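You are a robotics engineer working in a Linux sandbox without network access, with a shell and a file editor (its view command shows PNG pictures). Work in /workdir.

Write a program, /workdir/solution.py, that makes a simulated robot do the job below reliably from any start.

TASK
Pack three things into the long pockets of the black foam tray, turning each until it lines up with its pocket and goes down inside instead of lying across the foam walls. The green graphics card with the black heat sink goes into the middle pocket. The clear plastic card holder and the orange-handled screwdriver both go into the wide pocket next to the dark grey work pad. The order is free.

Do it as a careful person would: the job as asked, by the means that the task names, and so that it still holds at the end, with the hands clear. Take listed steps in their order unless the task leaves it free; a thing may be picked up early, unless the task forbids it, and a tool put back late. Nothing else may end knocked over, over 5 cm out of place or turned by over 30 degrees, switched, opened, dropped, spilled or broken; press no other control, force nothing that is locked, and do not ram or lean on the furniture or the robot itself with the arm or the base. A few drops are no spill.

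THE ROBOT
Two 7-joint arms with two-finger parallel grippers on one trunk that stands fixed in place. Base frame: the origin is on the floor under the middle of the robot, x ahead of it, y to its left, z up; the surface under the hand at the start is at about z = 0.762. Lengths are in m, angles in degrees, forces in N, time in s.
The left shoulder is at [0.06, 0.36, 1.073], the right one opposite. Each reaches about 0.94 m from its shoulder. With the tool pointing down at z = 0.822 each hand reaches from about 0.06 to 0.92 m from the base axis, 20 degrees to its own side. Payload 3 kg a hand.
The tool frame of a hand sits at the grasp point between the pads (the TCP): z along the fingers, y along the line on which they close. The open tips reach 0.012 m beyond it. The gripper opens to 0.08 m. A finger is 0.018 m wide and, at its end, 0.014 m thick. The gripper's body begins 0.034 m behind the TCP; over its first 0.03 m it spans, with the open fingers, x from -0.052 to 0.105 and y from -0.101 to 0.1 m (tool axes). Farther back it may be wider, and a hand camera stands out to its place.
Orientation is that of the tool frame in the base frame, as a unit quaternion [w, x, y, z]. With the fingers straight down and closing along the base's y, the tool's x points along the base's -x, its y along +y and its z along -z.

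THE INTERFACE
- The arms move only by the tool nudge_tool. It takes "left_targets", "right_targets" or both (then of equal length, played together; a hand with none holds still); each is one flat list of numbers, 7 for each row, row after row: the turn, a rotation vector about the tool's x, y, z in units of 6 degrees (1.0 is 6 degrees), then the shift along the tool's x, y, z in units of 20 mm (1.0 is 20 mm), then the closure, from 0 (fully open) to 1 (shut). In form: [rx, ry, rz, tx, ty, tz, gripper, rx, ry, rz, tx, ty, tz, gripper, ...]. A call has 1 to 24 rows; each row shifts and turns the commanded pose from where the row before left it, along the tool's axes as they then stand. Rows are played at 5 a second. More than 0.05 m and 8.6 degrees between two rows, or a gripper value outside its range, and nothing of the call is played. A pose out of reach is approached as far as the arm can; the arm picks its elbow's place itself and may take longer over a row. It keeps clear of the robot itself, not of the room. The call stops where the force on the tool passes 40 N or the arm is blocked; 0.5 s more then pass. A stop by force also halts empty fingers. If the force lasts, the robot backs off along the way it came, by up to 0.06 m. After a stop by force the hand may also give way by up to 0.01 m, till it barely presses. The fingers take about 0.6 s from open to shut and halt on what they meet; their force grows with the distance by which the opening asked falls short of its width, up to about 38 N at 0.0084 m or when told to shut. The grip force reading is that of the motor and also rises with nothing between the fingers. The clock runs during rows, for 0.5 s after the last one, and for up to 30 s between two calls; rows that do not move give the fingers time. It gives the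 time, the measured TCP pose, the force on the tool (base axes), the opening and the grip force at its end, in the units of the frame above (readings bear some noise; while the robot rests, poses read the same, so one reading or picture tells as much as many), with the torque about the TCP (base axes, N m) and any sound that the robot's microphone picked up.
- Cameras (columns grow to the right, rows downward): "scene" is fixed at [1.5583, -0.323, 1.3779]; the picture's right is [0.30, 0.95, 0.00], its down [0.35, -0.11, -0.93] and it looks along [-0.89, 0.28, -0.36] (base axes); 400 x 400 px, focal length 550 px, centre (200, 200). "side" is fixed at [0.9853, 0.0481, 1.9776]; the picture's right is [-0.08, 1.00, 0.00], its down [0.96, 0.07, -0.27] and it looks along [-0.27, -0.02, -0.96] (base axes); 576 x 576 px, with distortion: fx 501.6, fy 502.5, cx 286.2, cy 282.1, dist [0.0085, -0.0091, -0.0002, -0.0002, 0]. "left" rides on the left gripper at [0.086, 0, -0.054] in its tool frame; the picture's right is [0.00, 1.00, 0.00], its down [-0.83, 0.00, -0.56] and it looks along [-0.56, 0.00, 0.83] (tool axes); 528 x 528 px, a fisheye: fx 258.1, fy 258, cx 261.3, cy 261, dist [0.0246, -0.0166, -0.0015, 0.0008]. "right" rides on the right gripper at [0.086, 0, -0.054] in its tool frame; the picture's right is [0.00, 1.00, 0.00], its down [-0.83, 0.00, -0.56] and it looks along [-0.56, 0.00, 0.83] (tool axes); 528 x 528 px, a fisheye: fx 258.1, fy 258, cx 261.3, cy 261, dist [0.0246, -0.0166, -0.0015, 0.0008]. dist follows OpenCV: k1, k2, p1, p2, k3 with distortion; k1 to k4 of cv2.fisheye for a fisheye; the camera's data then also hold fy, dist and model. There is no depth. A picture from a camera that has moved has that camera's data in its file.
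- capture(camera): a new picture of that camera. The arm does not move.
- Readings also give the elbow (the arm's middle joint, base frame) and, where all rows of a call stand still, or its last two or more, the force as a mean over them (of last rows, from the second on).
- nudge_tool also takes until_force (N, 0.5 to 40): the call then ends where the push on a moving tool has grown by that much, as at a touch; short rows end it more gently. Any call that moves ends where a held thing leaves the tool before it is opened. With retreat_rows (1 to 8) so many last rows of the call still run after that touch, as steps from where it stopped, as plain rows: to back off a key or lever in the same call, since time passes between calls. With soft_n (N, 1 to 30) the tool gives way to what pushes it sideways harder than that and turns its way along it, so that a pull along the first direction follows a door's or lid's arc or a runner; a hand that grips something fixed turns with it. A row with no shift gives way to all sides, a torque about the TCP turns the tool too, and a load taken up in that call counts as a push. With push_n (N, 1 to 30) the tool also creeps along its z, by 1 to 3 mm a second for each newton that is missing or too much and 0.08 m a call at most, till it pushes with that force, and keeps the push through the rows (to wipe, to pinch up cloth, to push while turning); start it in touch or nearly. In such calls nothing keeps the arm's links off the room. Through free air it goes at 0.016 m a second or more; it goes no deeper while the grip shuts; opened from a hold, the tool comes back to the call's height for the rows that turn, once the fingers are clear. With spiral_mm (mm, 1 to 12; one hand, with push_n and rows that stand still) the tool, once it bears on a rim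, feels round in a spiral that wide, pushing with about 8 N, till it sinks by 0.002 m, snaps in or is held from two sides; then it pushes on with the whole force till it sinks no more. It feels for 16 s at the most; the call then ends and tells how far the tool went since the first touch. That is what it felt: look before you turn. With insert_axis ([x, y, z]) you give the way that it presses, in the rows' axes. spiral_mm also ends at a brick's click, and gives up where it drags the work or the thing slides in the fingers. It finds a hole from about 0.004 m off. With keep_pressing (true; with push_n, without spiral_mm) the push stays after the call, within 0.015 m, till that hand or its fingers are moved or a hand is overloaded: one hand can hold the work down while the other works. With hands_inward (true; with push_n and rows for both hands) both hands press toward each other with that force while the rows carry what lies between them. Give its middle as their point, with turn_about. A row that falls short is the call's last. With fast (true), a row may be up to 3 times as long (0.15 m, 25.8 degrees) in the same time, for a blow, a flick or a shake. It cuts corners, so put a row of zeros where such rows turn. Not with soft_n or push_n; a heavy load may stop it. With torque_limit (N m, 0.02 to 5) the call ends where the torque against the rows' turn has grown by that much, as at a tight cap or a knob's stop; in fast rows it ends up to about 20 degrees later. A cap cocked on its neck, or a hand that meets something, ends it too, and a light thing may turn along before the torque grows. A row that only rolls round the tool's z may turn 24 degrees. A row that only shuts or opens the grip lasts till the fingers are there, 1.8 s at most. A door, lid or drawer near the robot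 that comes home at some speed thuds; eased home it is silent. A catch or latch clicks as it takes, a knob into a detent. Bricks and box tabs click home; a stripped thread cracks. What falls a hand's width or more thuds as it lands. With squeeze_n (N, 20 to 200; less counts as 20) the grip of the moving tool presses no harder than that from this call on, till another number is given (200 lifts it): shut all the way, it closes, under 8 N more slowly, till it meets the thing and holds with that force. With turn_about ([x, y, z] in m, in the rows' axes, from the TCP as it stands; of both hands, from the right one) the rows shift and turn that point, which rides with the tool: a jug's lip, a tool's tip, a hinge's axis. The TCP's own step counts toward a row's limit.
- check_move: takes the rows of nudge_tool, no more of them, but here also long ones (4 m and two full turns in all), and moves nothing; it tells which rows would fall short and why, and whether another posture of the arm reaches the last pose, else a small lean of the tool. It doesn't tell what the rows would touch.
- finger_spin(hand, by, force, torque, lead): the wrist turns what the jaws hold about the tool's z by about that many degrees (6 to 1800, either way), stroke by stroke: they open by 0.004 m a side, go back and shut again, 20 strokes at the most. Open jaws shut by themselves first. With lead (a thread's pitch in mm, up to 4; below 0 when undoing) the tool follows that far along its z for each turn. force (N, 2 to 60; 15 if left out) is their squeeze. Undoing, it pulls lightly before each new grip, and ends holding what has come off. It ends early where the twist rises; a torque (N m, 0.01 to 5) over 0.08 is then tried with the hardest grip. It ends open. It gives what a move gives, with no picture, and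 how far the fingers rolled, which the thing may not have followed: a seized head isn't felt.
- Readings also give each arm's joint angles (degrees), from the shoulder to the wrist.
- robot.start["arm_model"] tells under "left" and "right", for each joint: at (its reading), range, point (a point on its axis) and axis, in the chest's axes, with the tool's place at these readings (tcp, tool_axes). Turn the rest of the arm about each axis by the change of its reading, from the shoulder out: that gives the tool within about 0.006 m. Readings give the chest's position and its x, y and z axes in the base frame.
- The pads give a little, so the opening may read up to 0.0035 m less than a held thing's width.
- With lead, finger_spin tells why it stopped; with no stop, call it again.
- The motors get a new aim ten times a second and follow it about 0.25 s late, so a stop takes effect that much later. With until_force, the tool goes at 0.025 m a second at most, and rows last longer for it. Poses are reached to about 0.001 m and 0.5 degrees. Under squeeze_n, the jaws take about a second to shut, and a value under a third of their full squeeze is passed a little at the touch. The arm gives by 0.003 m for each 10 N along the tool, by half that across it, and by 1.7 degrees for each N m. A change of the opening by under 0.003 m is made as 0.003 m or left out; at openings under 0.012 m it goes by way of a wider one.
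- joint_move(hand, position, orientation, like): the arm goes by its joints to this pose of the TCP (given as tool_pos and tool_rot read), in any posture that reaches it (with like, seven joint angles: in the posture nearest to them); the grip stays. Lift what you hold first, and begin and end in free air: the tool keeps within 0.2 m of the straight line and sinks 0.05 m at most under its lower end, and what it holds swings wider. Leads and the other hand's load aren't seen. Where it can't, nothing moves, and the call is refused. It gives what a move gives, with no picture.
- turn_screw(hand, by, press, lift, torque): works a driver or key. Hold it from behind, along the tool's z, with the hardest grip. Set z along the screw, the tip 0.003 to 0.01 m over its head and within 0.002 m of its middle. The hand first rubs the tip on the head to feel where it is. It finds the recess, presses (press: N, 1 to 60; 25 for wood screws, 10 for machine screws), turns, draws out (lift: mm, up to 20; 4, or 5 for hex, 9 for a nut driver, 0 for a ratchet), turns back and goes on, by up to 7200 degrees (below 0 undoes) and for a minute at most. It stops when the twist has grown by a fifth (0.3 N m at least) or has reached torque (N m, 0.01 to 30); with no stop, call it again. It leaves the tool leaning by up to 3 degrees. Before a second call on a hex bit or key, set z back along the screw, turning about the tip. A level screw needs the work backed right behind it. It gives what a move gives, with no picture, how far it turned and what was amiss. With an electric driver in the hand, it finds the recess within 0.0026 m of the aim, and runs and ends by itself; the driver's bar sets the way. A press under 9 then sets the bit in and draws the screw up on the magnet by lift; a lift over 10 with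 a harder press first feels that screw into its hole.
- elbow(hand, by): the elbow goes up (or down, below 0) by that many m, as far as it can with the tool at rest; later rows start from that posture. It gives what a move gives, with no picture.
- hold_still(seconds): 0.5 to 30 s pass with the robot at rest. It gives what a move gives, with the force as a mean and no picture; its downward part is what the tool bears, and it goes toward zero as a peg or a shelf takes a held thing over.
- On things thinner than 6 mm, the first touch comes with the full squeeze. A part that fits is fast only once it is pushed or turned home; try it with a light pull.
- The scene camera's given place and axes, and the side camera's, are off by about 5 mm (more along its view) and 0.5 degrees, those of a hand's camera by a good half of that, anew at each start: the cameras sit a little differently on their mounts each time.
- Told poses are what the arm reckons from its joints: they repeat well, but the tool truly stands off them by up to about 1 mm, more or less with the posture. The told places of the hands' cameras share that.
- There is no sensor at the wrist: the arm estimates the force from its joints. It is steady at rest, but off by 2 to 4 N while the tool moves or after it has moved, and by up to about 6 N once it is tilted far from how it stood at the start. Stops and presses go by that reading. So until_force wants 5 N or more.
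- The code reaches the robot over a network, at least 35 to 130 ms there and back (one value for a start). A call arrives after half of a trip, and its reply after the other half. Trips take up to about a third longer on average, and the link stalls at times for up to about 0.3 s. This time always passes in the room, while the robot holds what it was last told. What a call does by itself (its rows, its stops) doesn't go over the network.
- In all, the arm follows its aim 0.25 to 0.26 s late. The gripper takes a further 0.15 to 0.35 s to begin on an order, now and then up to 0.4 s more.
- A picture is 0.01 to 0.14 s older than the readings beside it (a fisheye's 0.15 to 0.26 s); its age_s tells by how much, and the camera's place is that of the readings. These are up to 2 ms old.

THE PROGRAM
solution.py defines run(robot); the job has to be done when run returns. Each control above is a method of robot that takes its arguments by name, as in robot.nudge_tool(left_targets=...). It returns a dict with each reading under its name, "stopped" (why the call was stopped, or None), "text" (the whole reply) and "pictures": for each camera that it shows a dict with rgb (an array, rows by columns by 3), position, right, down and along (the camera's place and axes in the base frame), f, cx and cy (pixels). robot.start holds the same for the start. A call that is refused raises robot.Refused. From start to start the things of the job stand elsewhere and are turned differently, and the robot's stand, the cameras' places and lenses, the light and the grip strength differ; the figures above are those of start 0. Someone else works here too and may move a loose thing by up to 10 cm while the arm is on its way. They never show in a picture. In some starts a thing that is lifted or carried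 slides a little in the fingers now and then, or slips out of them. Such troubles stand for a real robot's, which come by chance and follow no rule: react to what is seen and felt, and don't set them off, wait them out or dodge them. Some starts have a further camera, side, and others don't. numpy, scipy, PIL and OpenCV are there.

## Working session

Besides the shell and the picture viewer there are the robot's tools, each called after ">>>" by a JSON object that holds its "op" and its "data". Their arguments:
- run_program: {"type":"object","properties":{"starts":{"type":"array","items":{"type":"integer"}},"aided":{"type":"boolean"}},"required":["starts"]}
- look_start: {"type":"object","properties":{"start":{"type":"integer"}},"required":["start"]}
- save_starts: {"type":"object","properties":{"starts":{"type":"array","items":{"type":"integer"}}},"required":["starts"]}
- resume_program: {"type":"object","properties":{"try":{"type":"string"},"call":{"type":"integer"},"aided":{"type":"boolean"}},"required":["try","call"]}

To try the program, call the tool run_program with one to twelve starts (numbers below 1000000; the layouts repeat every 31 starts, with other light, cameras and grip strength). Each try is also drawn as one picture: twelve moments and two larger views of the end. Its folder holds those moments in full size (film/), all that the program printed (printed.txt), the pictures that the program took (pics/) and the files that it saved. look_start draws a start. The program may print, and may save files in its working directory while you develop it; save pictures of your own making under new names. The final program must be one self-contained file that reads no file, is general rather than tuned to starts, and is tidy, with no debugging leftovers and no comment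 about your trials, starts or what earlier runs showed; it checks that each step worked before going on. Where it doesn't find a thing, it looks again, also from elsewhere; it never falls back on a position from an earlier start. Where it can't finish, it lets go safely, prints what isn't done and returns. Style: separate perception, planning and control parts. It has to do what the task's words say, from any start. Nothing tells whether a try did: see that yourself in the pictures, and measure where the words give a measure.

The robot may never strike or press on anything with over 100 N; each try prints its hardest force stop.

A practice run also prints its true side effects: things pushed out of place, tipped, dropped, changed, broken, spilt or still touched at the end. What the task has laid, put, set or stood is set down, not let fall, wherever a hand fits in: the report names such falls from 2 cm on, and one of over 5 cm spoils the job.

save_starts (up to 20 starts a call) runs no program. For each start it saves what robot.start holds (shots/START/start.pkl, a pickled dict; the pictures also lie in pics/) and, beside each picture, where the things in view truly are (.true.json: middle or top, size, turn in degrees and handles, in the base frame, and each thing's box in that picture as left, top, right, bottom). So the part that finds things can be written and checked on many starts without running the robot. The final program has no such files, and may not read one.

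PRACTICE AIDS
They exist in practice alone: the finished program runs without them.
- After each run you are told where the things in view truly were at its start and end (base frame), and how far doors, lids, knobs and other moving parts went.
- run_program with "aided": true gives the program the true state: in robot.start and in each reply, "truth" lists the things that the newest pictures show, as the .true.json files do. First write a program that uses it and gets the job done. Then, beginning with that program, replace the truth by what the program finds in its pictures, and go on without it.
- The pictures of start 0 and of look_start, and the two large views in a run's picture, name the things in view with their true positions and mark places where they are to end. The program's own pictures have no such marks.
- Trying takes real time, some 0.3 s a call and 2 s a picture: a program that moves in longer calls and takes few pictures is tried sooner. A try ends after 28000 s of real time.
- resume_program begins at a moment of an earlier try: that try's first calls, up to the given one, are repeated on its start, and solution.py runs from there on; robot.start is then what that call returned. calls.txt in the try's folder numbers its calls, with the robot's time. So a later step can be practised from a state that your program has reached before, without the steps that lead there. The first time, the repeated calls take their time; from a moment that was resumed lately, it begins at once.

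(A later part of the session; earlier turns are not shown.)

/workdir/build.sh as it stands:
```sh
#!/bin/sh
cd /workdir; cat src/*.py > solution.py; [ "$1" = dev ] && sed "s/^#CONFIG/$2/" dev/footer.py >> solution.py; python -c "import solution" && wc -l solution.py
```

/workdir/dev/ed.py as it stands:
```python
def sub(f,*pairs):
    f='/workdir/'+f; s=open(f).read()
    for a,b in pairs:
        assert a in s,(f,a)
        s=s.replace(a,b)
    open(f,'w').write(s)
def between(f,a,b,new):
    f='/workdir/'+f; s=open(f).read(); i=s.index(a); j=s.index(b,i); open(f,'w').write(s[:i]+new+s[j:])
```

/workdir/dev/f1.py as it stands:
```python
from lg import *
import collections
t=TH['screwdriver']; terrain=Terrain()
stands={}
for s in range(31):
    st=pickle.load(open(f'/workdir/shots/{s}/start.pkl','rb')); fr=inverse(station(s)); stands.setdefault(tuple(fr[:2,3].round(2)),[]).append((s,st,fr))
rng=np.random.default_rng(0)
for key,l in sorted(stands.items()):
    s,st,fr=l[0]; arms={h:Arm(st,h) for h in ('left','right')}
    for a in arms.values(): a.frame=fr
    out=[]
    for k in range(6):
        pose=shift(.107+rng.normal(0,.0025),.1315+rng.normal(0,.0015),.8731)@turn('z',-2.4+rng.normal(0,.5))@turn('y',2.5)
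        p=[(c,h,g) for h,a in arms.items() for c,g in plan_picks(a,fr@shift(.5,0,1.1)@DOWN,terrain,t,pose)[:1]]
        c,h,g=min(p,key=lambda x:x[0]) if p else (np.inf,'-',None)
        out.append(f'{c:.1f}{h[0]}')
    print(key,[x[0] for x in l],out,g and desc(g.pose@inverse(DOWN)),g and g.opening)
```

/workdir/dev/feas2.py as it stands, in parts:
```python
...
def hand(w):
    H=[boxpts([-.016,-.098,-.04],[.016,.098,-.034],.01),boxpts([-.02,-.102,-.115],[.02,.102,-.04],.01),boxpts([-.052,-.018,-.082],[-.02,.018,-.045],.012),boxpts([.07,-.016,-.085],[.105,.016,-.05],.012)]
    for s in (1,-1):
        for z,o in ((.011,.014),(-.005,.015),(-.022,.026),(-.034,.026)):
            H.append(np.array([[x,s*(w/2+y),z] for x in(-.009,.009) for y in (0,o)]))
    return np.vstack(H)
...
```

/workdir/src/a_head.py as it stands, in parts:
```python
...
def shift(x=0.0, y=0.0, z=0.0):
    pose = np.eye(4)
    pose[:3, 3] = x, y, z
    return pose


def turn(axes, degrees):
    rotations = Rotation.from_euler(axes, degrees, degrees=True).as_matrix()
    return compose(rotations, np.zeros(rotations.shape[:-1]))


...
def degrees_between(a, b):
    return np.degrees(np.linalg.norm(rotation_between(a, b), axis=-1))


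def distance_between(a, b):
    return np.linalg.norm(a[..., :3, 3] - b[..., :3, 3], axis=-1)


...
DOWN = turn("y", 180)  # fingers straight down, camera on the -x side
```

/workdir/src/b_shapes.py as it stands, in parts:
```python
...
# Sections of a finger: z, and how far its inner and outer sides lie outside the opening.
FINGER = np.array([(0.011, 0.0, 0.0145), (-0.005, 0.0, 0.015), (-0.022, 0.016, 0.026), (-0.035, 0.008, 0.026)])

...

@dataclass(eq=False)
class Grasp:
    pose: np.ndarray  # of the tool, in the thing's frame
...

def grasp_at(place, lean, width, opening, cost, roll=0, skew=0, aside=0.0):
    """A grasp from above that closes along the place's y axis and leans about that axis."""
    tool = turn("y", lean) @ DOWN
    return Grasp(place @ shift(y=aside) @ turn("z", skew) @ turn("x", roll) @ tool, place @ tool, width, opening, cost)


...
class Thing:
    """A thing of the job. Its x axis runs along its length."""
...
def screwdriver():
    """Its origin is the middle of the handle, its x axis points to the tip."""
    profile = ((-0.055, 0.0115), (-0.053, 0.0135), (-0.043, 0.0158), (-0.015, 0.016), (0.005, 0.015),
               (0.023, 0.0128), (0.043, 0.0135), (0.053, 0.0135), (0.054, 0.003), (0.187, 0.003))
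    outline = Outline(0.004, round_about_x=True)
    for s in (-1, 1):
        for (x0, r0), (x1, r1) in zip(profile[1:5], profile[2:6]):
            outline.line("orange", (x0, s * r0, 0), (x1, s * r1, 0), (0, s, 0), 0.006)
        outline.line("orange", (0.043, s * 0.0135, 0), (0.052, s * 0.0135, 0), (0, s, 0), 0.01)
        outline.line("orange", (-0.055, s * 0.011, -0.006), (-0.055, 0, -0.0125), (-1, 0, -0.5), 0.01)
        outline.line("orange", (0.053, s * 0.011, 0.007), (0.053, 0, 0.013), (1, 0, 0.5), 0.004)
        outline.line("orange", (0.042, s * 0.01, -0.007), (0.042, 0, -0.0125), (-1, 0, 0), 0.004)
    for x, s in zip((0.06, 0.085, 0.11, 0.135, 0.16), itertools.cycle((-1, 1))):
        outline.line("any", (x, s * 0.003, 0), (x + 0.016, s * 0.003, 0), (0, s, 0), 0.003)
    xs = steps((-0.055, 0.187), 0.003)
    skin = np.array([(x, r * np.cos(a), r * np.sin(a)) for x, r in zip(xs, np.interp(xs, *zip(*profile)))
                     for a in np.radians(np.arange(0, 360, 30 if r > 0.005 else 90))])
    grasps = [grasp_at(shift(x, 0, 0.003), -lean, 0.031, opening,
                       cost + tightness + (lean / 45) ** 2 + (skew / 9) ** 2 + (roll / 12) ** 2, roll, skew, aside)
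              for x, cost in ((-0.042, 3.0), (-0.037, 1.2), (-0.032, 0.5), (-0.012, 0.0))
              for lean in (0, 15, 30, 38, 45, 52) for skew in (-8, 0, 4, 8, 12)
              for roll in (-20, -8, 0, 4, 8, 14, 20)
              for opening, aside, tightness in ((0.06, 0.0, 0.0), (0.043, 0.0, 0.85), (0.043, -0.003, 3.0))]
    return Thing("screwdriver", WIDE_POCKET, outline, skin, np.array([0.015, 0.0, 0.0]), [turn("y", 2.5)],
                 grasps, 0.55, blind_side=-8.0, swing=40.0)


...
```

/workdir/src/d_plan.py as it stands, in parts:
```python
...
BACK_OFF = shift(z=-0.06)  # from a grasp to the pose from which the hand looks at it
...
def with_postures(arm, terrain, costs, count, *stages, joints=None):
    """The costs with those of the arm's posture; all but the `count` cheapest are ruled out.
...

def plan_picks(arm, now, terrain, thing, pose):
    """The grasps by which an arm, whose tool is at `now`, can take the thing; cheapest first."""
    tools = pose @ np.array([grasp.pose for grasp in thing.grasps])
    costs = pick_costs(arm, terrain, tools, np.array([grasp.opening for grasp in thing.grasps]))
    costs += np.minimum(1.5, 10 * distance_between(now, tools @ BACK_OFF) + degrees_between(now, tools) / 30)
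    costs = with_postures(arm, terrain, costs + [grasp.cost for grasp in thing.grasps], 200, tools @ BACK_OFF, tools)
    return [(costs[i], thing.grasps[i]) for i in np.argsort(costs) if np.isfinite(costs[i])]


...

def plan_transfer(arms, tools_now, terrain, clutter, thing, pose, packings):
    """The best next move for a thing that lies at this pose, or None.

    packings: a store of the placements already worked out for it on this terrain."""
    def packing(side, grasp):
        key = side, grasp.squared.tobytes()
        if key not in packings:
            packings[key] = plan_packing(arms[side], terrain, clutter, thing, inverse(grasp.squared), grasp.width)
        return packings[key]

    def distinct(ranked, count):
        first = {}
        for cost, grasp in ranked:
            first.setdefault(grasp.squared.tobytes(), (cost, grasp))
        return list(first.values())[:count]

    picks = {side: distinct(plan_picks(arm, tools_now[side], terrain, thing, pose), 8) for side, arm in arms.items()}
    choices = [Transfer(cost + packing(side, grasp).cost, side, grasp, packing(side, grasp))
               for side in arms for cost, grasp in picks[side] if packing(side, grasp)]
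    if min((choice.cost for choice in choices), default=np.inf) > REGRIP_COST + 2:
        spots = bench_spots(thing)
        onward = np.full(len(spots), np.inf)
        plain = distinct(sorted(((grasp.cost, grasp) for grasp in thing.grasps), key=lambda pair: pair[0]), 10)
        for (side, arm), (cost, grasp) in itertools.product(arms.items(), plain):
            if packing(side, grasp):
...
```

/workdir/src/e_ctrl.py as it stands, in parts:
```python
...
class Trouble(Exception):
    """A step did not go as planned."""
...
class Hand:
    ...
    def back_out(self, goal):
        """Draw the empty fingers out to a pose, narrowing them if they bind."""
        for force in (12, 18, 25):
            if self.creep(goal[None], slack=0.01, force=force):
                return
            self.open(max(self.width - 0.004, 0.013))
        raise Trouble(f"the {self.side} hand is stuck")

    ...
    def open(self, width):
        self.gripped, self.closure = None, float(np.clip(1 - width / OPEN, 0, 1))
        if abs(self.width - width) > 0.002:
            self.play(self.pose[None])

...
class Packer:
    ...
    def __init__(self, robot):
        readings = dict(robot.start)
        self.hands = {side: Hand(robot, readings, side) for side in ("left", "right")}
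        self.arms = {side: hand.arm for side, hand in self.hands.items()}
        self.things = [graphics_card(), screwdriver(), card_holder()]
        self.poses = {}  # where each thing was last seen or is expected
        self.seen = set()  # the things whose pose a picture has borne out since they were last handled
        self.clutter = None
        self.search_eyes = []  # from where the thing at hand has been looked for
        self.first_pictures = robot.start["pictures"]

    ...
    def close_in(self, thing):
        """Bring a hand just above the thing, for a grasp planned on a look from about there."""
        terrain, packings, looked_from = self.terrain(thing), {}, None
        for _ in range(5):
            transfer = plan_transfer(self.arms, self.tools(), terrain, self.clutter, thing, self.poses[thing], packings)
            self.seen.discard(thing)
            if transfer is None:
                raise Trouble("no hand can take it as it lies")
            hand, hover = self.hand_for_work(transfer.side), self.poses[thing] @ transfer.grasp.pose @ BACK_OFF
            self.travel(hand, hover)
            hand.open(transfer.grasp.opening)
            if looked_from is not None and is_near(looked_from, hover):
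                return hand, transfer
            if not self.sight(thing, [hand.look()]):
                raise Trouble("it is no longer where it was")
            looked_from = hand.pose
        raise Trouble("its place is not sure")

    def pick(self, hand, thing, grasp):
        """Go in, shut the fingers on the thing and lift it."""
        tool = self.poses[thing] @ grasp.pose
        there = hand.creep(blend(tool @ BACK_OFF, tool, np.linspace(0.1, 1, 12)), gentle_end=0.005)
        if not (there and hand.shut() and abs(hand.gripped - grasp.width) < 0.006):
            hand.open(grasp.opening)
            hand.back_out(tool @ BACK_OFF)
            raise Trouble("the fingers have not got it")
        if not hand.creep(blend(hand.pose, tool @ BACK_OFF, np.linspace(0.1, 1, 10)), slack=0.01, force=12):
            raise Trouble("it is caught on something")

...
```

```bash
cd /workdir; for s in 24 25 28 29; do echo == $s; grep -B6 -m3 "fingers have not got" runs/011_start$s/trace.txt | grep -v "^--\|elbow\|Trouble\|!!" | cut -c1-200; done; echo; grep -h "grasp \[-[0-9]*.0, -\?[03].0, 3.0\]" -A4 runs/011_start2[2678]/trace.txt runs/011_start30/trace.txt runs/010*/trace.txt | grep -B3 "grip: True\|shut: w 0.03" | grep "plan_tr\|creep\|shut\|grip" | cut -c1-150
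```

```text
== 24
[86s c32] look: #5 right tool [39.4, 113.3, 919.7] ypr[175.7, 40.3, -19.4] q [21.0, 57.0, 2.0, 63.0, -54.0, 38.0, -79.0] (0.0)
[86s c32] sight: screwdriver True [106.9, 130.6, 873.1] ypr[-2.8, 2.5, 0.0] [0.55, 0.44, 0.31, 0.36, 0.32, 0.33, 0.74, 0.51, 0.68, 0.73] (0.5)
[86s c32] plan_transfer: right cost 9.1 grasp [-32.0, 0.0, 3.0] ypr[174.4, 43.3, -19.4] open 0.043 spot None (0.4)
   stop c34: in row 14 (right hand): the force on the tool changed by as much as was  F [-0.7, 1.0, 3.0] w 0.0428 z 0.8836
   stop c35: in row 4 (right hand): the force on the tool changed by as much as was a F [-1.4, 0.5, 3.2] w 0.0428 z 0.8839
[93s c35] creep: False short 7.5 F [-1.4, 0.5, 3.2] w 0.0428 (0.0)
[113s c42] look: #7 right tool [38.0, 115.5, 920.1] ypr[172.6, 40.6, -18.9] q [23.0, 58.0, 0.0, 60.0, -51.0, 41.0, -78.0] (0.0)
[113s c42] sight: screwdriver True [107.8, 130.1, 873.1] ypr[-2.6, 2.5, 0.0] [0.65, 0.46, 0.32, 0.33, 0.32, 0.32, 0.63, 0.51, 0.72, 0.73] (0.5)
[113s c42] plan_transfer: right cost 8.8 grasp [-32.0, 0.0, 3.0] ypr[174.4, 43.3, -19.4] open 0.043 spot None (0.3)
   stop c44: in row 14 (right hand): the force on the tool changed by as much as was  F [-2.2, -0.9, 0.8] w 0.0428 z 0.8837
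   stop c45: in row 3 (right hand): the force on the tool changed by as much as was a F [-1.5, -2.6, 3.6] w 0.0432 z 0.8839
[120s c45] creep: False short 7.9 F [-1.5, -2.6, 3.6] w 0.0432 (0.0)
[137s c52] look: #9 right tool [37.8, 115.9, 920.5] ypr[171.6, 40.9, -19.2] q [24.0, 59.0, -1.0, 59.0, -51.0, 42.0, -77.0] (0.0)
[137s c52] sight: screwdriver True [108.1, 130.4, 873.1] ypr[-2.7, 2.5, 0.0] [0.71, 0.46, 0.32, 0.37, 0.31, 0.33, 0.74, 0.52, 0.7, 0.74] (0.5)
[137s c52] plan_transfer: right cost 8.9 grasp [-32.0, 0.0, 3.0] ypr[174.4, 43.3, -19.4] open 0.043 spot None (0.5)
   stop c54: in row 13 (right hand): the force on the tool changed by as much as was  F [-0.3, -1.3, 4.4] w 0.0428 z 0.8838
   stop c55: in row 4 (right hand): the force on the tool changed by as much as was a F [-1.3, -0.4, 4.3] w 0.0428 z 0.8837
[144s c55] creep: False short 7.6 F [-1.3, -0.4, 4.3] w 0.0428 (0.0)
== 25
[86s c34] look: #5 right tool [37.3, 114.4, 919.8] ypr[176.1, 40.8, -19.3] q [29.0, 58.0, -11.0, 64.0, -41.0, 33.0, -83.0] (0.0)
[86s c34] sight: screwdriver True [104.4, 129.9, 873.1] ypr[-2.6, 2.5, 0.0] [0.59, 0.47, 0.65, 0.36, 0.35, 0.47, 0.74, 0.74, 0.71, 0.73] (0.4)
[86s c34] plan_transfer: right cost 8.6 grasp [-32.0, 0.0, 3.0] ypr[174.4, 43.3, -19.4] open 0.043 spot None (0.4)
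   stop c36: in row 13 (right hand): the force on the tool changed by as much as was  F [-3.0, -1.1, 1.1] w 0.0428 z 0.8832
   stop c37: in row 3 (right hand): the force on the tool changed by as much as was a F [-5.0, -0.1, 3.0] w 0.0428 z 0.8833
[93s c37] creep: False short 7.0 F [-5.0, -0.1, 3.0] w 0.0428 (0.0)
[114s c44] sight: screwdriver True [105.3, 130.4, 873.1] ypr[-2.7, 2.5, -0.0] [0.72, 0.47, 0.72, 0.35, 0.34, 0.47, 0.64, 0.73, 0.72, 0.72] (0.5)
[114s c44] plan_transfer: right cost 9.3 grasp [-32.0, 0.0, 3.0] ypr[170.8, 49.9, -22.0] open 0.043 spot None (0.3)
   stop c47: in row 13 (right hand): the force on the tool changed by as much as was  F [-3.9, 2.0, 1.3] w 0.0425 z 0.8828
   stop c48: in row 4 (right hand): the force on the tool changed by as much as was a F [-4.4, 0.0, 4.5] w 0.0428 z 0.8825
[122s c48] creep: False short 8.2 F [-4.4, 0.0, 4.5] w 0.0428 (0.0)
[142s c56] look: #9 right tool [25.4, 119.3, 914.7] ypr[169.0, 47.4, -21.0] q [33.0, 60.0, -14.0, 60.0, -48.0, 40.0, -72.0] (0.0)
[142s c56] sight: screwdriver True [105.9, 130.5, 873.1] ypr[-2.9, 2.5, 0.0] [0.6, 0.67, 0.5, 0.34, 0.37, 0.35, 0.61, 0.62, 0.72, 0.62] (0.5)
[142s c56] plan_transfer: right cost 9.9 grasp [-32.0, 0.0, 3.0] ypr[174.4, 43.3, -19.4] open 0.043 spot None (0.5)
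   stop c58: in row 14 (right hand): the force on the tool changed by as much as was  F [-2.4, 1.6, 1.1] w 0.0428 z 0.883
   stop c59: in row 3 (right hand): the force on the tool changed by as much as was a F [-3.7, 1.2, 2.2] w 0.0428 z 0.883
[149s c59] creep: False short 6.8 F [-3.7, 1.2, 2.2] w 0.0428 (0.0)
== 28
[89s c34] look: #5 right tool [42.1, 117.6, 929.0] ypr[173.7, 26.5, -16.0] q [26.0, 55.0, -2.0, 62.0, -29.0, 44.0, -90.0] (0.0)
[89s c34] sight: screwdriver True [106.2, 130.8, 873.1] ypr[-2.7, 2.5, -0.0] [0.72, 0.44, 0.22, 0.41, 0.34, 0.42, 0.75, 0.74, 0.72, 0.74] (0.6)
[89s c34] plan_transfer: right cost 7.1 grasp [-32.0, 0.0, 3.0] ypr[173.3, 36.7, -17.6] open 0.043 spot None (1.0)
   stop c36: in row 14 (right hand): the force on the tool changed by as much as was  F [1.6, -0.8, 0.8] w 0.043 z 0.8836
   stop c37: in row 4 (right hand): the force on the tool changed by as much as was a F [1.2, -0.9, 0.6] w 0.043 z 0.8836
[97s c37] creep: False short 7.6 F [1.2, -0.9, 0.6] w 0.043 (0.0)
[120s c46] look: #7 right tool [36.3, 118.7, 925.0] ypr[170.8, 34.2, -17.5] q [30.0, 55.0, -6.0, 63.0, -37.0, 43.0, -80.0] (0.0)
[120s c46] sight: screwdriver True [105.3, 131.0, 873.1] ypr[-1.9, 2.5, 0.0] [0.53, 0.27, 0.35, 0.44, 0.44, 0.32, 0.62, 0.47, 0.68, 0.59] (0.4)
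[120s c46] plan_transfer: right cost 6.7 grasp [-32.0, 0.0, 3.0] ypr[173.3, 36.7, -17.6] open 0.043 spot None (0.9)
   stop c48: in row 14 (right hand): the force on the tool changed by as much as was  F [2.0, 0.0, 1.9] w 0.043 z 0.8836
   stop c49: in row 4 (right hand): the force on the tool changed by as much as was a F [1.5, -0.6, 0.4] w 0.0429 z 0.8838
[127s c49] creep: False short 7.4 F [1.5, -0.6, 0.4] w 0.0429 (0.0)
[154s c60] look: #9 right tool [27.6, 121.0, 920.4] ypr[167.6, 40.9, -18.7] q [34.0, 57.0, -10.0, 63.0, -43.0, 45.0, -73.0] (0.0)
[154s c60] sight: screwdriver True [105.5, 130.8, 873.3] ypr[-2.7, 2.5, 0.0] [0.59, 0.58, 0.45, 0.35, 0.38, 0.23, 0.72, 0.73, 0.58, 0.63] (0.4)
[154s c60] plan_transfer: right cost 7.0 grasp [-32.0, 0.0, 3.0] ypr[173.3, 36.7, -17.6] open 0.043 spot None (1.1)
   stop c62: in row 14 (right hand): the force on the tool changed by as much as was  F [1.6, -0.2, 0.7] w 0.043 z 0.8835
   stop c63: in row 4 (right hand): the force on the tool changed by as much as was a F [1.1, -0.2, 0.6] w 0.043 z 0.8837
[162s c63] creep: False short 7.0 F [1.1, -0.2, 0.6] w 0.043 (0.0)
== 29
[90s c34] look: #5 right tool [36.5, 120.3, 925.7] ypr[170.7, 34.5, -17.1] q [20.0, 57.0, 11.0, 61.0, -53.0, 49.0, -76.0] (0.0)
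[90s c34] sight: screwdriver True [104.8, 129.9, 873.1] ypr[-5.5, 2.5, 0.0] [0.54, 0.3, 0.35, 0.37, 0.44, 0.31, 0.62, 0.46, 0.54, 0.62] (0.4)
[90s c34] plan_transfer: right cost 7.4 grasp [-32.0, 0.0, 3.0] ypr[173.3, 36.7, -17.6] open 0.043 spot None (0.9)
   stop c36: in row 14 (right hand): the force on the tool changed by as much as was  F [-0.1, 1.1, -1.0] w 0.0429 z 0.8834
   stop c37: in row 3 (right hand): the force on the tool changed by as much as was a F [0.1, 1.5, -0.4] w 0.0429 z 0.8834
[98s c37] creep: False short 7.6 F [0.1, 1.5, -0.4] w 0.0429 (0.0)
[123s c47] look: #7 right tool [37.0, 120.5, 924.9] ypr[171.4, 34.7, -17.4] q [21.0, 56.0, 8.0, 61.0, -51.0, 48.0, -76.0] (0.0)
[123s c47] sight: screwdriver True [105.9, 130.7, 873.1] ypr[-2.8, 2.5, 0.0] [0.53, 0.54, 0.44, 0.35, 0.29, 0.24, 0.69, 0.58, 0.68, 0.69] (0.4)
[123s c47] plan_transfer: right cost 6.9 grasp [-32.0, 0.0, 3.0] ypr[173.3, 36.7, -17.6] open 0.043 spot None (1.1)
   stop c49: in row 14 (right hand): the force on the tool changed by as much as was  F [1.3, 1.4, -0.9] w 0.0429 z 0.8833
   stop c50: in row 4 (right hand): the force on the tool changed by as much as was a F [0.5, 1.8, -0.7] w 0.0429 z 0.8832
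[131s c50] creep: False short 6.9 F [0.5, 1.8, -0.7] w 0.0429 (0.0)

[87s c33] plan_transfer: right cost 7.2 grasp [-37.0, 0.0, 3.0] ypr[176.1, 44.4, -11.2] open 0.043 spot None (1.3)
[94s c35] creep: True short 2.5 F [-2.1, 2.6, 3.2] w 0.0424 (0.0)
[96s c36] shut: w 0.03 (0.0)
[97s c38] plan_transfer: right cost 5.3 grasp [-37.0, 0.0, 3.0] ypr[-179.1, 37.9, -5.1] open 0.043 spot None (1.0)
[105s c40] creep: True short 0.8 F [-0.1, 1.8, 2.1] w 0.0427 (0.0)
[106s c41] shut: w 0.0319 (0.0)
[89s c33] plan_transfer: right cost 7.4 grasp [-42.0, 0.0, 3.0] ypr[-169.1, 15.0, -4.1] open 0.06 spot None (1.7)
[100s c37] creep: True short 0.8 F [0.3, 1.1, -0.3] w 0.0596 (0.0)
[101s c38] shut: w 0.0311 (0.0)
[87s c33] plan_transfer: right cost 6.1 grasp [-37.0, 0.0, 3.0] ypr[-178.3, 29.9, -4.6] open 0.043 spot None (0.7)
[94s c35] creep: True short 0.8 F [-0.2, 2.0, 0.1] w 0.0425 (0.0)
[95s c36] shut: w 0.0312 (0.0)
[89s c34] plan_transfer: right cost 6.0 grasp [-42.0, 0.0, 3.0] ypr[-173.1, 15.0, -4.1] open 0.06 spot None (1.1)
[100s c38] creep: short 0.6 F [0.7, -0.8, -0.7] (0.0)
[102s c39] grip: True w 0.0324 (0.0)
[90s c33] plan_transfer: right cost 8.1 grasp [-42.0, 0.0, 3.0] ypr[-174.2, 37.6, -10.1] open 0.06 spot None (1.4)
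[99s c36] creep: short 2.7 F [0.6, 1.8, 0.6] (0.0)
[100s c37] grip: True w 0.0273 (0.0)
[88s c32] plan_transfer: right cost 6.6 grasp [-32.0, 0.0, 3.0] ypr[-178.2, 37.6, -10.1] open 0.043 spot None (2.1)
[97s c35] creep: short 2.7 F [-2.0, 2.9, 0.7] (0.0)
[99s c36] grip: True w 0.0306 (0.0)
[85s c32] plan_transfer: right cost 5.0 grasp [-37.0, 0.0, 3.0] ypr[176.9, 37.9, -5.1] open 0.043 spot None (0.8)
[92s c34] creep: short 0.5 F [1.3, 0.3, 0.1] (0.0)
[93s c35] grip: True w 0.0314 (0.0)
[88s c33] plan_transfer: right cost 6.8 grasp [-42.0, 0.0, 3.0] ypr[-169.1, 15.0, -4.1] open 0.06 spot None (1.6)
[99s c37] creep: short 0.7 F [0.1, 1.3, 1.1] (0.0)
[101s c38] grip: True w 0.0316 (0.0)
[93s c35] plan_transfer: right cost 6.9 grasp [-32.0, 0.0, 3.0] ypr[-178.2, 37.6, -10.1] open 0.043 spot None (0.9)
[99s c37] creep: short 2.2 F [-2.7, 0.8, 1.9] (0.0)
[100s c38] grip: True w 0.0306 (0.0)
[131s c52] plan_transfer: right cost 8.3 grasp [-37.0, 0.0, 3.0] ypr[177.8, 37.6, -10.1] open 0.043 spot None (1.0)
[138s c54] creep: short 2.7 F [-6.0, 2.5, 3.9] (0.0)
[139s c55] grip: True w 0.0305 (0.0)
[92s c34] plan_transfer: right cost 10.2 grasp [-37.0, 0.0, 3.0] ypr[176.1, 44.4, -11.2] open 0.043 spot None (0.4)
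[100s c37] creep: short 3.1 F [0.6, -2.0, 0.8] (0.0)
[102s c38] grip: True w 0.0306 (0.0)
[140s c45] plan_transfer: right cost 9.7 grasp [-42.0, 0.0, 3.0] ypr[-175.9, 44.4, -11.2] open 0.06 spot None (0.6)
[147s c47] creep: short 3.2 F [-3.9, 0.0, 1.7] (0.0)
[148s c48] grip: True w 0.031 (0.0)
```

```bash
cd /workdir/dev; python - <<'E'
from ed import *
between('src/b_shapes.py','def grasp_at','@dataclass(eq=False)\nclass Thing','''def grasp_at(place, lean, width, opening, cost, roll=0, skew=0, aside=0.0, rise=0.0):
    """A grasp from above that closes along the place's y axis and leans about that axis."""
    tool = shift(z=rise) @ turn("y", lean) @ DOWN
    askew = shift(y=aside) @ turn("z", skew) @ turn("x", roll)
    return Grasp(place @ askew @ tool, place @ tool, width, opening, cost)


''')
between('src/b_shapes.py','    grasps = [grasp_at(shift(x, 0, 0.003)','    return Thing("screwdriver"','''    grasps = [grasp_at(shift(x), -lean, 0.031, opening,
                       cost + tightness + (lean / 45) ** 2 + (skew / 9) ** 2 + (roll / 8) ** 2,
                       roll, skew, aside, rise=0.003 + 0.0004 * abs(roll))
              for x, cost in ((-0.042, 3.0), (-0.037, 1.2), (-0.032, 0.5), (-0.012, 0.0))
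              for lean in (0, 15, 30, 38, 45, 52) for skew in (-8, 0, 4, 8, 12) for roll in (-13, -8, 0, 4, 8, 13)
              for opening, aside, tightness in ((0.06, 0.0, 0.0), (0.043, 0.0, 0.85), (0.043, -0.003, 3.0))]
''')
sub('src/b_shapes.py',("FINGER = np.array([(0.011,","FINGER = np.array([(0.012,"))
sub('src/d_plan.py',
("def plan_picks(arm, now, terrain, thing, pose):","def plan_picks(arm, now, terrain, thing, pose, failed):"),
("""can take the thing; cheapest first.\"\"\"""","""can take the thing; cheapest first.

    failed: tool poses at which grasps have failed; the like of them are shunned.\"\"\""""),
("""    costs = with_postures(arm, terrain, costs + [grasp.cost""","""    for tool in failed:
        costs += 4 * np.maximum(0, 1 - np.hypot(distance_between(tool, tools) / 0.03, degrees_between(tool, tools) / 20))
    costs = with_postures(arm, terrain, costs + [grasp.cost"""),
("thing, pose, packings):","thing, pose, packings, failed):"),
("plan_picks(arm, tools_now[side], terrain, thing, pose), 8)","plan_picks(arm, tools_now[side], terrain, thing, pose, failed), 8)"))
sub('src/e_ctrl.py',
("self.poses[thing], packings)","self.poses[thing],\n                                     packings, self.failed_grasps)"),
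("        self.clutter = None\n","        self.clutter = None\n        self.failed_grasps = []\n"),
("""            hand.open(grasp.opening)
            hand.back_out(tool @ BACK_OFF)
""","""            self.failed_grasps.append(tool)
            hand.open(grasp.opening)
            hand.back_out(tool @ BACK_OFF)
"""),
("""            raise Trouble("it is caught on something")""","""            self.failed_grasps.append(tool)
            raise Trouble("it is caught on something")"""))
sub('dev/f1.py',("terrain,t,pose)","terrain,t,pose,[])"))
E
cd ..; ./build.sh dev; cd dev; python f1.py | cut -c1-170; cd ..;  grep -A22 "left the tool" runs/011_start22/trace.txt | grep "left the\|sight\|plan_tr\|look" | cut -c1-210
```

```text
1629 solution.py
(np.float64(-0.63), np.float64(-0.45)) [5, 24, 25] ['9.7r', '9.5r', '11.8r', '9.0r', '9.2r', '9.2r'] [-31.7  -1.8   8. ] ypr[175.3  43.5 -18.1] 0.043
(np.float64(-0.63), np.float64(-0.4)) [18, 30] ['7.5r', '6.5r', '7.2r', '5.4r', '5.4r', '7.2r'] [-36.9  -0.9   6.1] ypr[176.1  44.4 -11.2] 0.043
(np.float64(-0.63), np.float64(0.0)) [0] ['5.4l', '5.7l', '8.0l', '6.2l', '9.0l', '5.3l'] [-37.   0.   3.] ypr[-168.   15.    0.] 0.06
(np.float64(-0.58), np.float64(-0.45)) [1, 6, 9, 15, 16, 20, 23, 28, 29] ['7.3r', '7.3r', '6.4r', '8.2r', '9.7r', '6.6r'] [-36.9  -0.3   4.6] ypr[-172.    44.9   -5.6] 0.
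(np.float64(-0.58), np.float64(-0.4)) [4, 8, 11, 13, 19, 26] ['5.6r', '4.6r', '7.2r', '5.9r', '5.4r', '5.7r'] [-37.   0.   3.] ypr[-176.   52.    0.] 0.043
(np.float64(-0.58), np.float64(-0.35)) [7, 14, 17, 21] ['6.2r', '5.3r', '6.2r', '5.3r', '5.0r', '4.9r'] [-32.   -0.3   4.6] ypr[-180.    44.9   -5.6] 0.043
(np.float64(-0.53), np.float64(-0.45)) [2, 3, 12, 22] ['6.0r', '7.0r', '6.0r', '8.0r', '8.0r', '6.4r'] [-31.9  -0.9   6.1] ypr[179.4  29.7  -9.2] 0.043
(np.float64(-0.53), np.float64(-0.4)) [10, 27] ['5.3r', '4.8r', '7.1r', '7.1r', '4.4r', '6.7r'] [-42.   0.   3.] ypr[-168.   15.    0.] 0.06
   stop c76: in row 11 (right hand): the held thing left the tool; the commanded pose F [-1.8, 1.6, -0.7] w 0.0 z 0.9137
[203s c81] look: #14 right tool [-39.8, 92.6, 1004.6] ypr[149.9, 0.1, -0.1] q [32.0, 50.0, -2.0, 53.0, 2.0, 78.0, -75.0] (0.0)
[203s c81] sight: card holder True [-83.9, 112.9, 768.3] ypr[116.5, -1.0, -1.4] [0.68, 0.69, 0.69, 0.38, 0.69, 0.27, 0.33, 0.35, 0.24, 0.33, 0.33, 0.27, 0.71, 0.71, 0.27, 0.69] (1.0)
[203s c81] plan_transfer: left cost 14.2 grasp [-29.0, -8.0, 35.0] ypr[-85.0, -39.7, -7.8] open 0.045 spot [-165.3, 122.6, 762.0] ypr[120.0, 0.0, 0.0] (3.9)
[220s c86] look: #15 left tool [-100.7, 75.8, 848.3] ypr[31.2, -41.3, -6.8] q [33.0, 38.0, -10.0, 120.0, -12.0, -20.0, 24.0] (0.0)
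[220s c86] sight: card holder True [-92.4, 109.2, 763.8] ypr[115.2, 1.3, 0.9] [0.23, 0.55, 0.27, 0.55, 0.26, 0.55, 0.24, 0.22, 0.29, 0.22, 0.13, 0.24, 0.69, 0.69, 0.55, 0.68] (0.6)
[220s c86] plan_transfer: left cost 8.8 grasp [-29.0, -8.0, 35.0] ypr[-90.0, -40.0, 0.0] open 0.045 spot [-165.3, 122.6, 762.0] ypr[120.0, 0.0, 0.0] (1.5)
[232s c91] look: #16 left tool [-105.8, 73.1, 846.4] ypr[26.3, -38.8, -1.4] q [37.0, 38.0, -13.0, 121.0, -10.0, -16.0, 21.0] (0.0)
[244s c97] look: #17 left tool [-161.0, 93.0, 861.1] ypr[30.1, -21.2, 0.2] q [22.0, 27.0, -1.0, 124.0, -14.0, 9.0, 20.0] (0.0)
[244s c97] sight: card holder True [-162.8, 124.7, 762.0] ypr[120.2, 0.0, 0.0] [0.81, 0.81, 0.45, 0.46, 0.37, 0.48, 0.27, 0.3, 0.3, 0.28, 0.32, 0.33, 0.76, 0.76, 0.81, 0.79] (1.0)
[244s c97] plan_transfer: right cost 4.2 grasp [-29.0, -8.0, 35.0] ypr[90.0, 0.0, 0.0] open 0.045 spot None (2.4)
[263s c103] look: #18 right tool [-140.4, 107.0, 855.4] ypr[-149.6, -0.0, 0.2] q [42.0, 56.0, -6.0, 64.0, 6.0, 60.0, -130.0] (0.0)
[263s c103] sight: card holder True [-160.8, 127.0, 762.0] ypr[119.5, 0.0, 0.0] [0.8, 0.79, 0.54, 0.8, 0.37, 0.26, 0.34, 0.35, 0.18, 0.26, 0.27, 0.29, 0.8, 0.8, 0.8, 0.8] (1.0)
[263s c103] plan_transfer: right cost 2.9 grasp [-29.0, -8.0, 35.0] ypr[90.0, 0.0, 0.0] open 0.045 spot None (0.3)
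   stop c109: in row 4 (right hand): the held thing left the tool; the commanded pose  F [-1.4, 1.2, -2.1] w 0.0 z 0.9129
[283s c114] look: #20 right tool [-144.8, 122.3, 948.2] ypr[165.0, -0.0, -0.2] q [45.0, 55.0, -12.0, 52.0, 10.0, 73.0, -85.0] (0.0)
[283s c114] sight: card holder True [-148.1, 135.7, 762.0] ypr[126.5, 0.0, 0.0] [0.73, 0.49, 0.73, 0.32, 0.32, 0.3, 0.34, 0.38, 0.28, 0.31, 0.31, 0.22, 0.75, 0.75, 0.74, 0.75] (1.0)
[283s c114] plan_transfer: right cost 4.5 grasp [-29.0, -8.0, 35.0] ypr[90.0, 8.0, 0.0] open 0.045 spot None (1.8)
[290s c117] look: #21 right tool [-130.0, 114.8, 856.7] ypr[-143.3, 7.9, 0.2] q [43.0, 54.0, -7.0, 69.0, -0.0, 52.0, -132.0] (0.0)
[290s c117] sight: card holder True [-148.2, 136.8, 762.0] ypr[125.9, 0.0, 0.0] [0.79, 0.78, 0.53, 0.79, 0.33, 0.34, 0.34, 0.34, 0.33, 0.32, 0.26, 0.25, 0.79, 0.79, 0.79, 0.79] (1.0)
[290s c117] plan_transfer: right cost 3.0 grasp [-29.0, -8.0, 35.0] ypr[90.0, 8.0, 0.0] open 0.045 spot None (0.2)
[301s c122] look: #22 right tool [-130.1, 116.1, 857.2] ypr[-143.9, 8.0, 0.2] q [42.0, 54.0, -6.0, 68.0, -2.0, 52.0, -131.0] (0.0)
[310s c126] look: #23 right tool [186.0, -10.3, 910.6] ypr[90.4, 4.0, -0.9] q [23.0, 58.0, -18.0, 54.0, 13.0, 73.0, -38.0] (0.0)
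[324s c133] look: #24 right tool [189.1, -9.7, 914.5] ypr[90.0, 0.8, 1.7] q [20.0, 56.0, -15.0, 57.0, 14.0, 71.0, -39.0] (0.0)
[324s c133] sight: card holder True [215.2, 1.4, 789.5] ypr[-3.9, 1.5, -7.8] [0.5, 0.5, 0.51, 0.45, 0.5, 0.18, 0.43, 0.28, 0.25, 0.35, 0.35, 0.29, 0.71, 0.75, 0.5, 0.72] (0.8)
```

```bash
cd /workdir && ls && wc -l src/* && ls runs | tail -20
```

```text
build.sh
dev
pics
runs
shots
solution.py
src
src_bak3
start0
   91 src/a_head.py
  309 src/b_shapes.py
  304 src/c_perc.py
  375 src/d_plan.py
  446 src/e_ctrl.py
 1525 total
009_start6
009_start8
010_start13
010_start15
010_start16
010_start18
010_start19
010_start20
010_start22
010_start23
010_start24
010_start25
011_start22
011_start24
011_start25
011_start26
011_start27
011_start28
011_start29
011_start30
```

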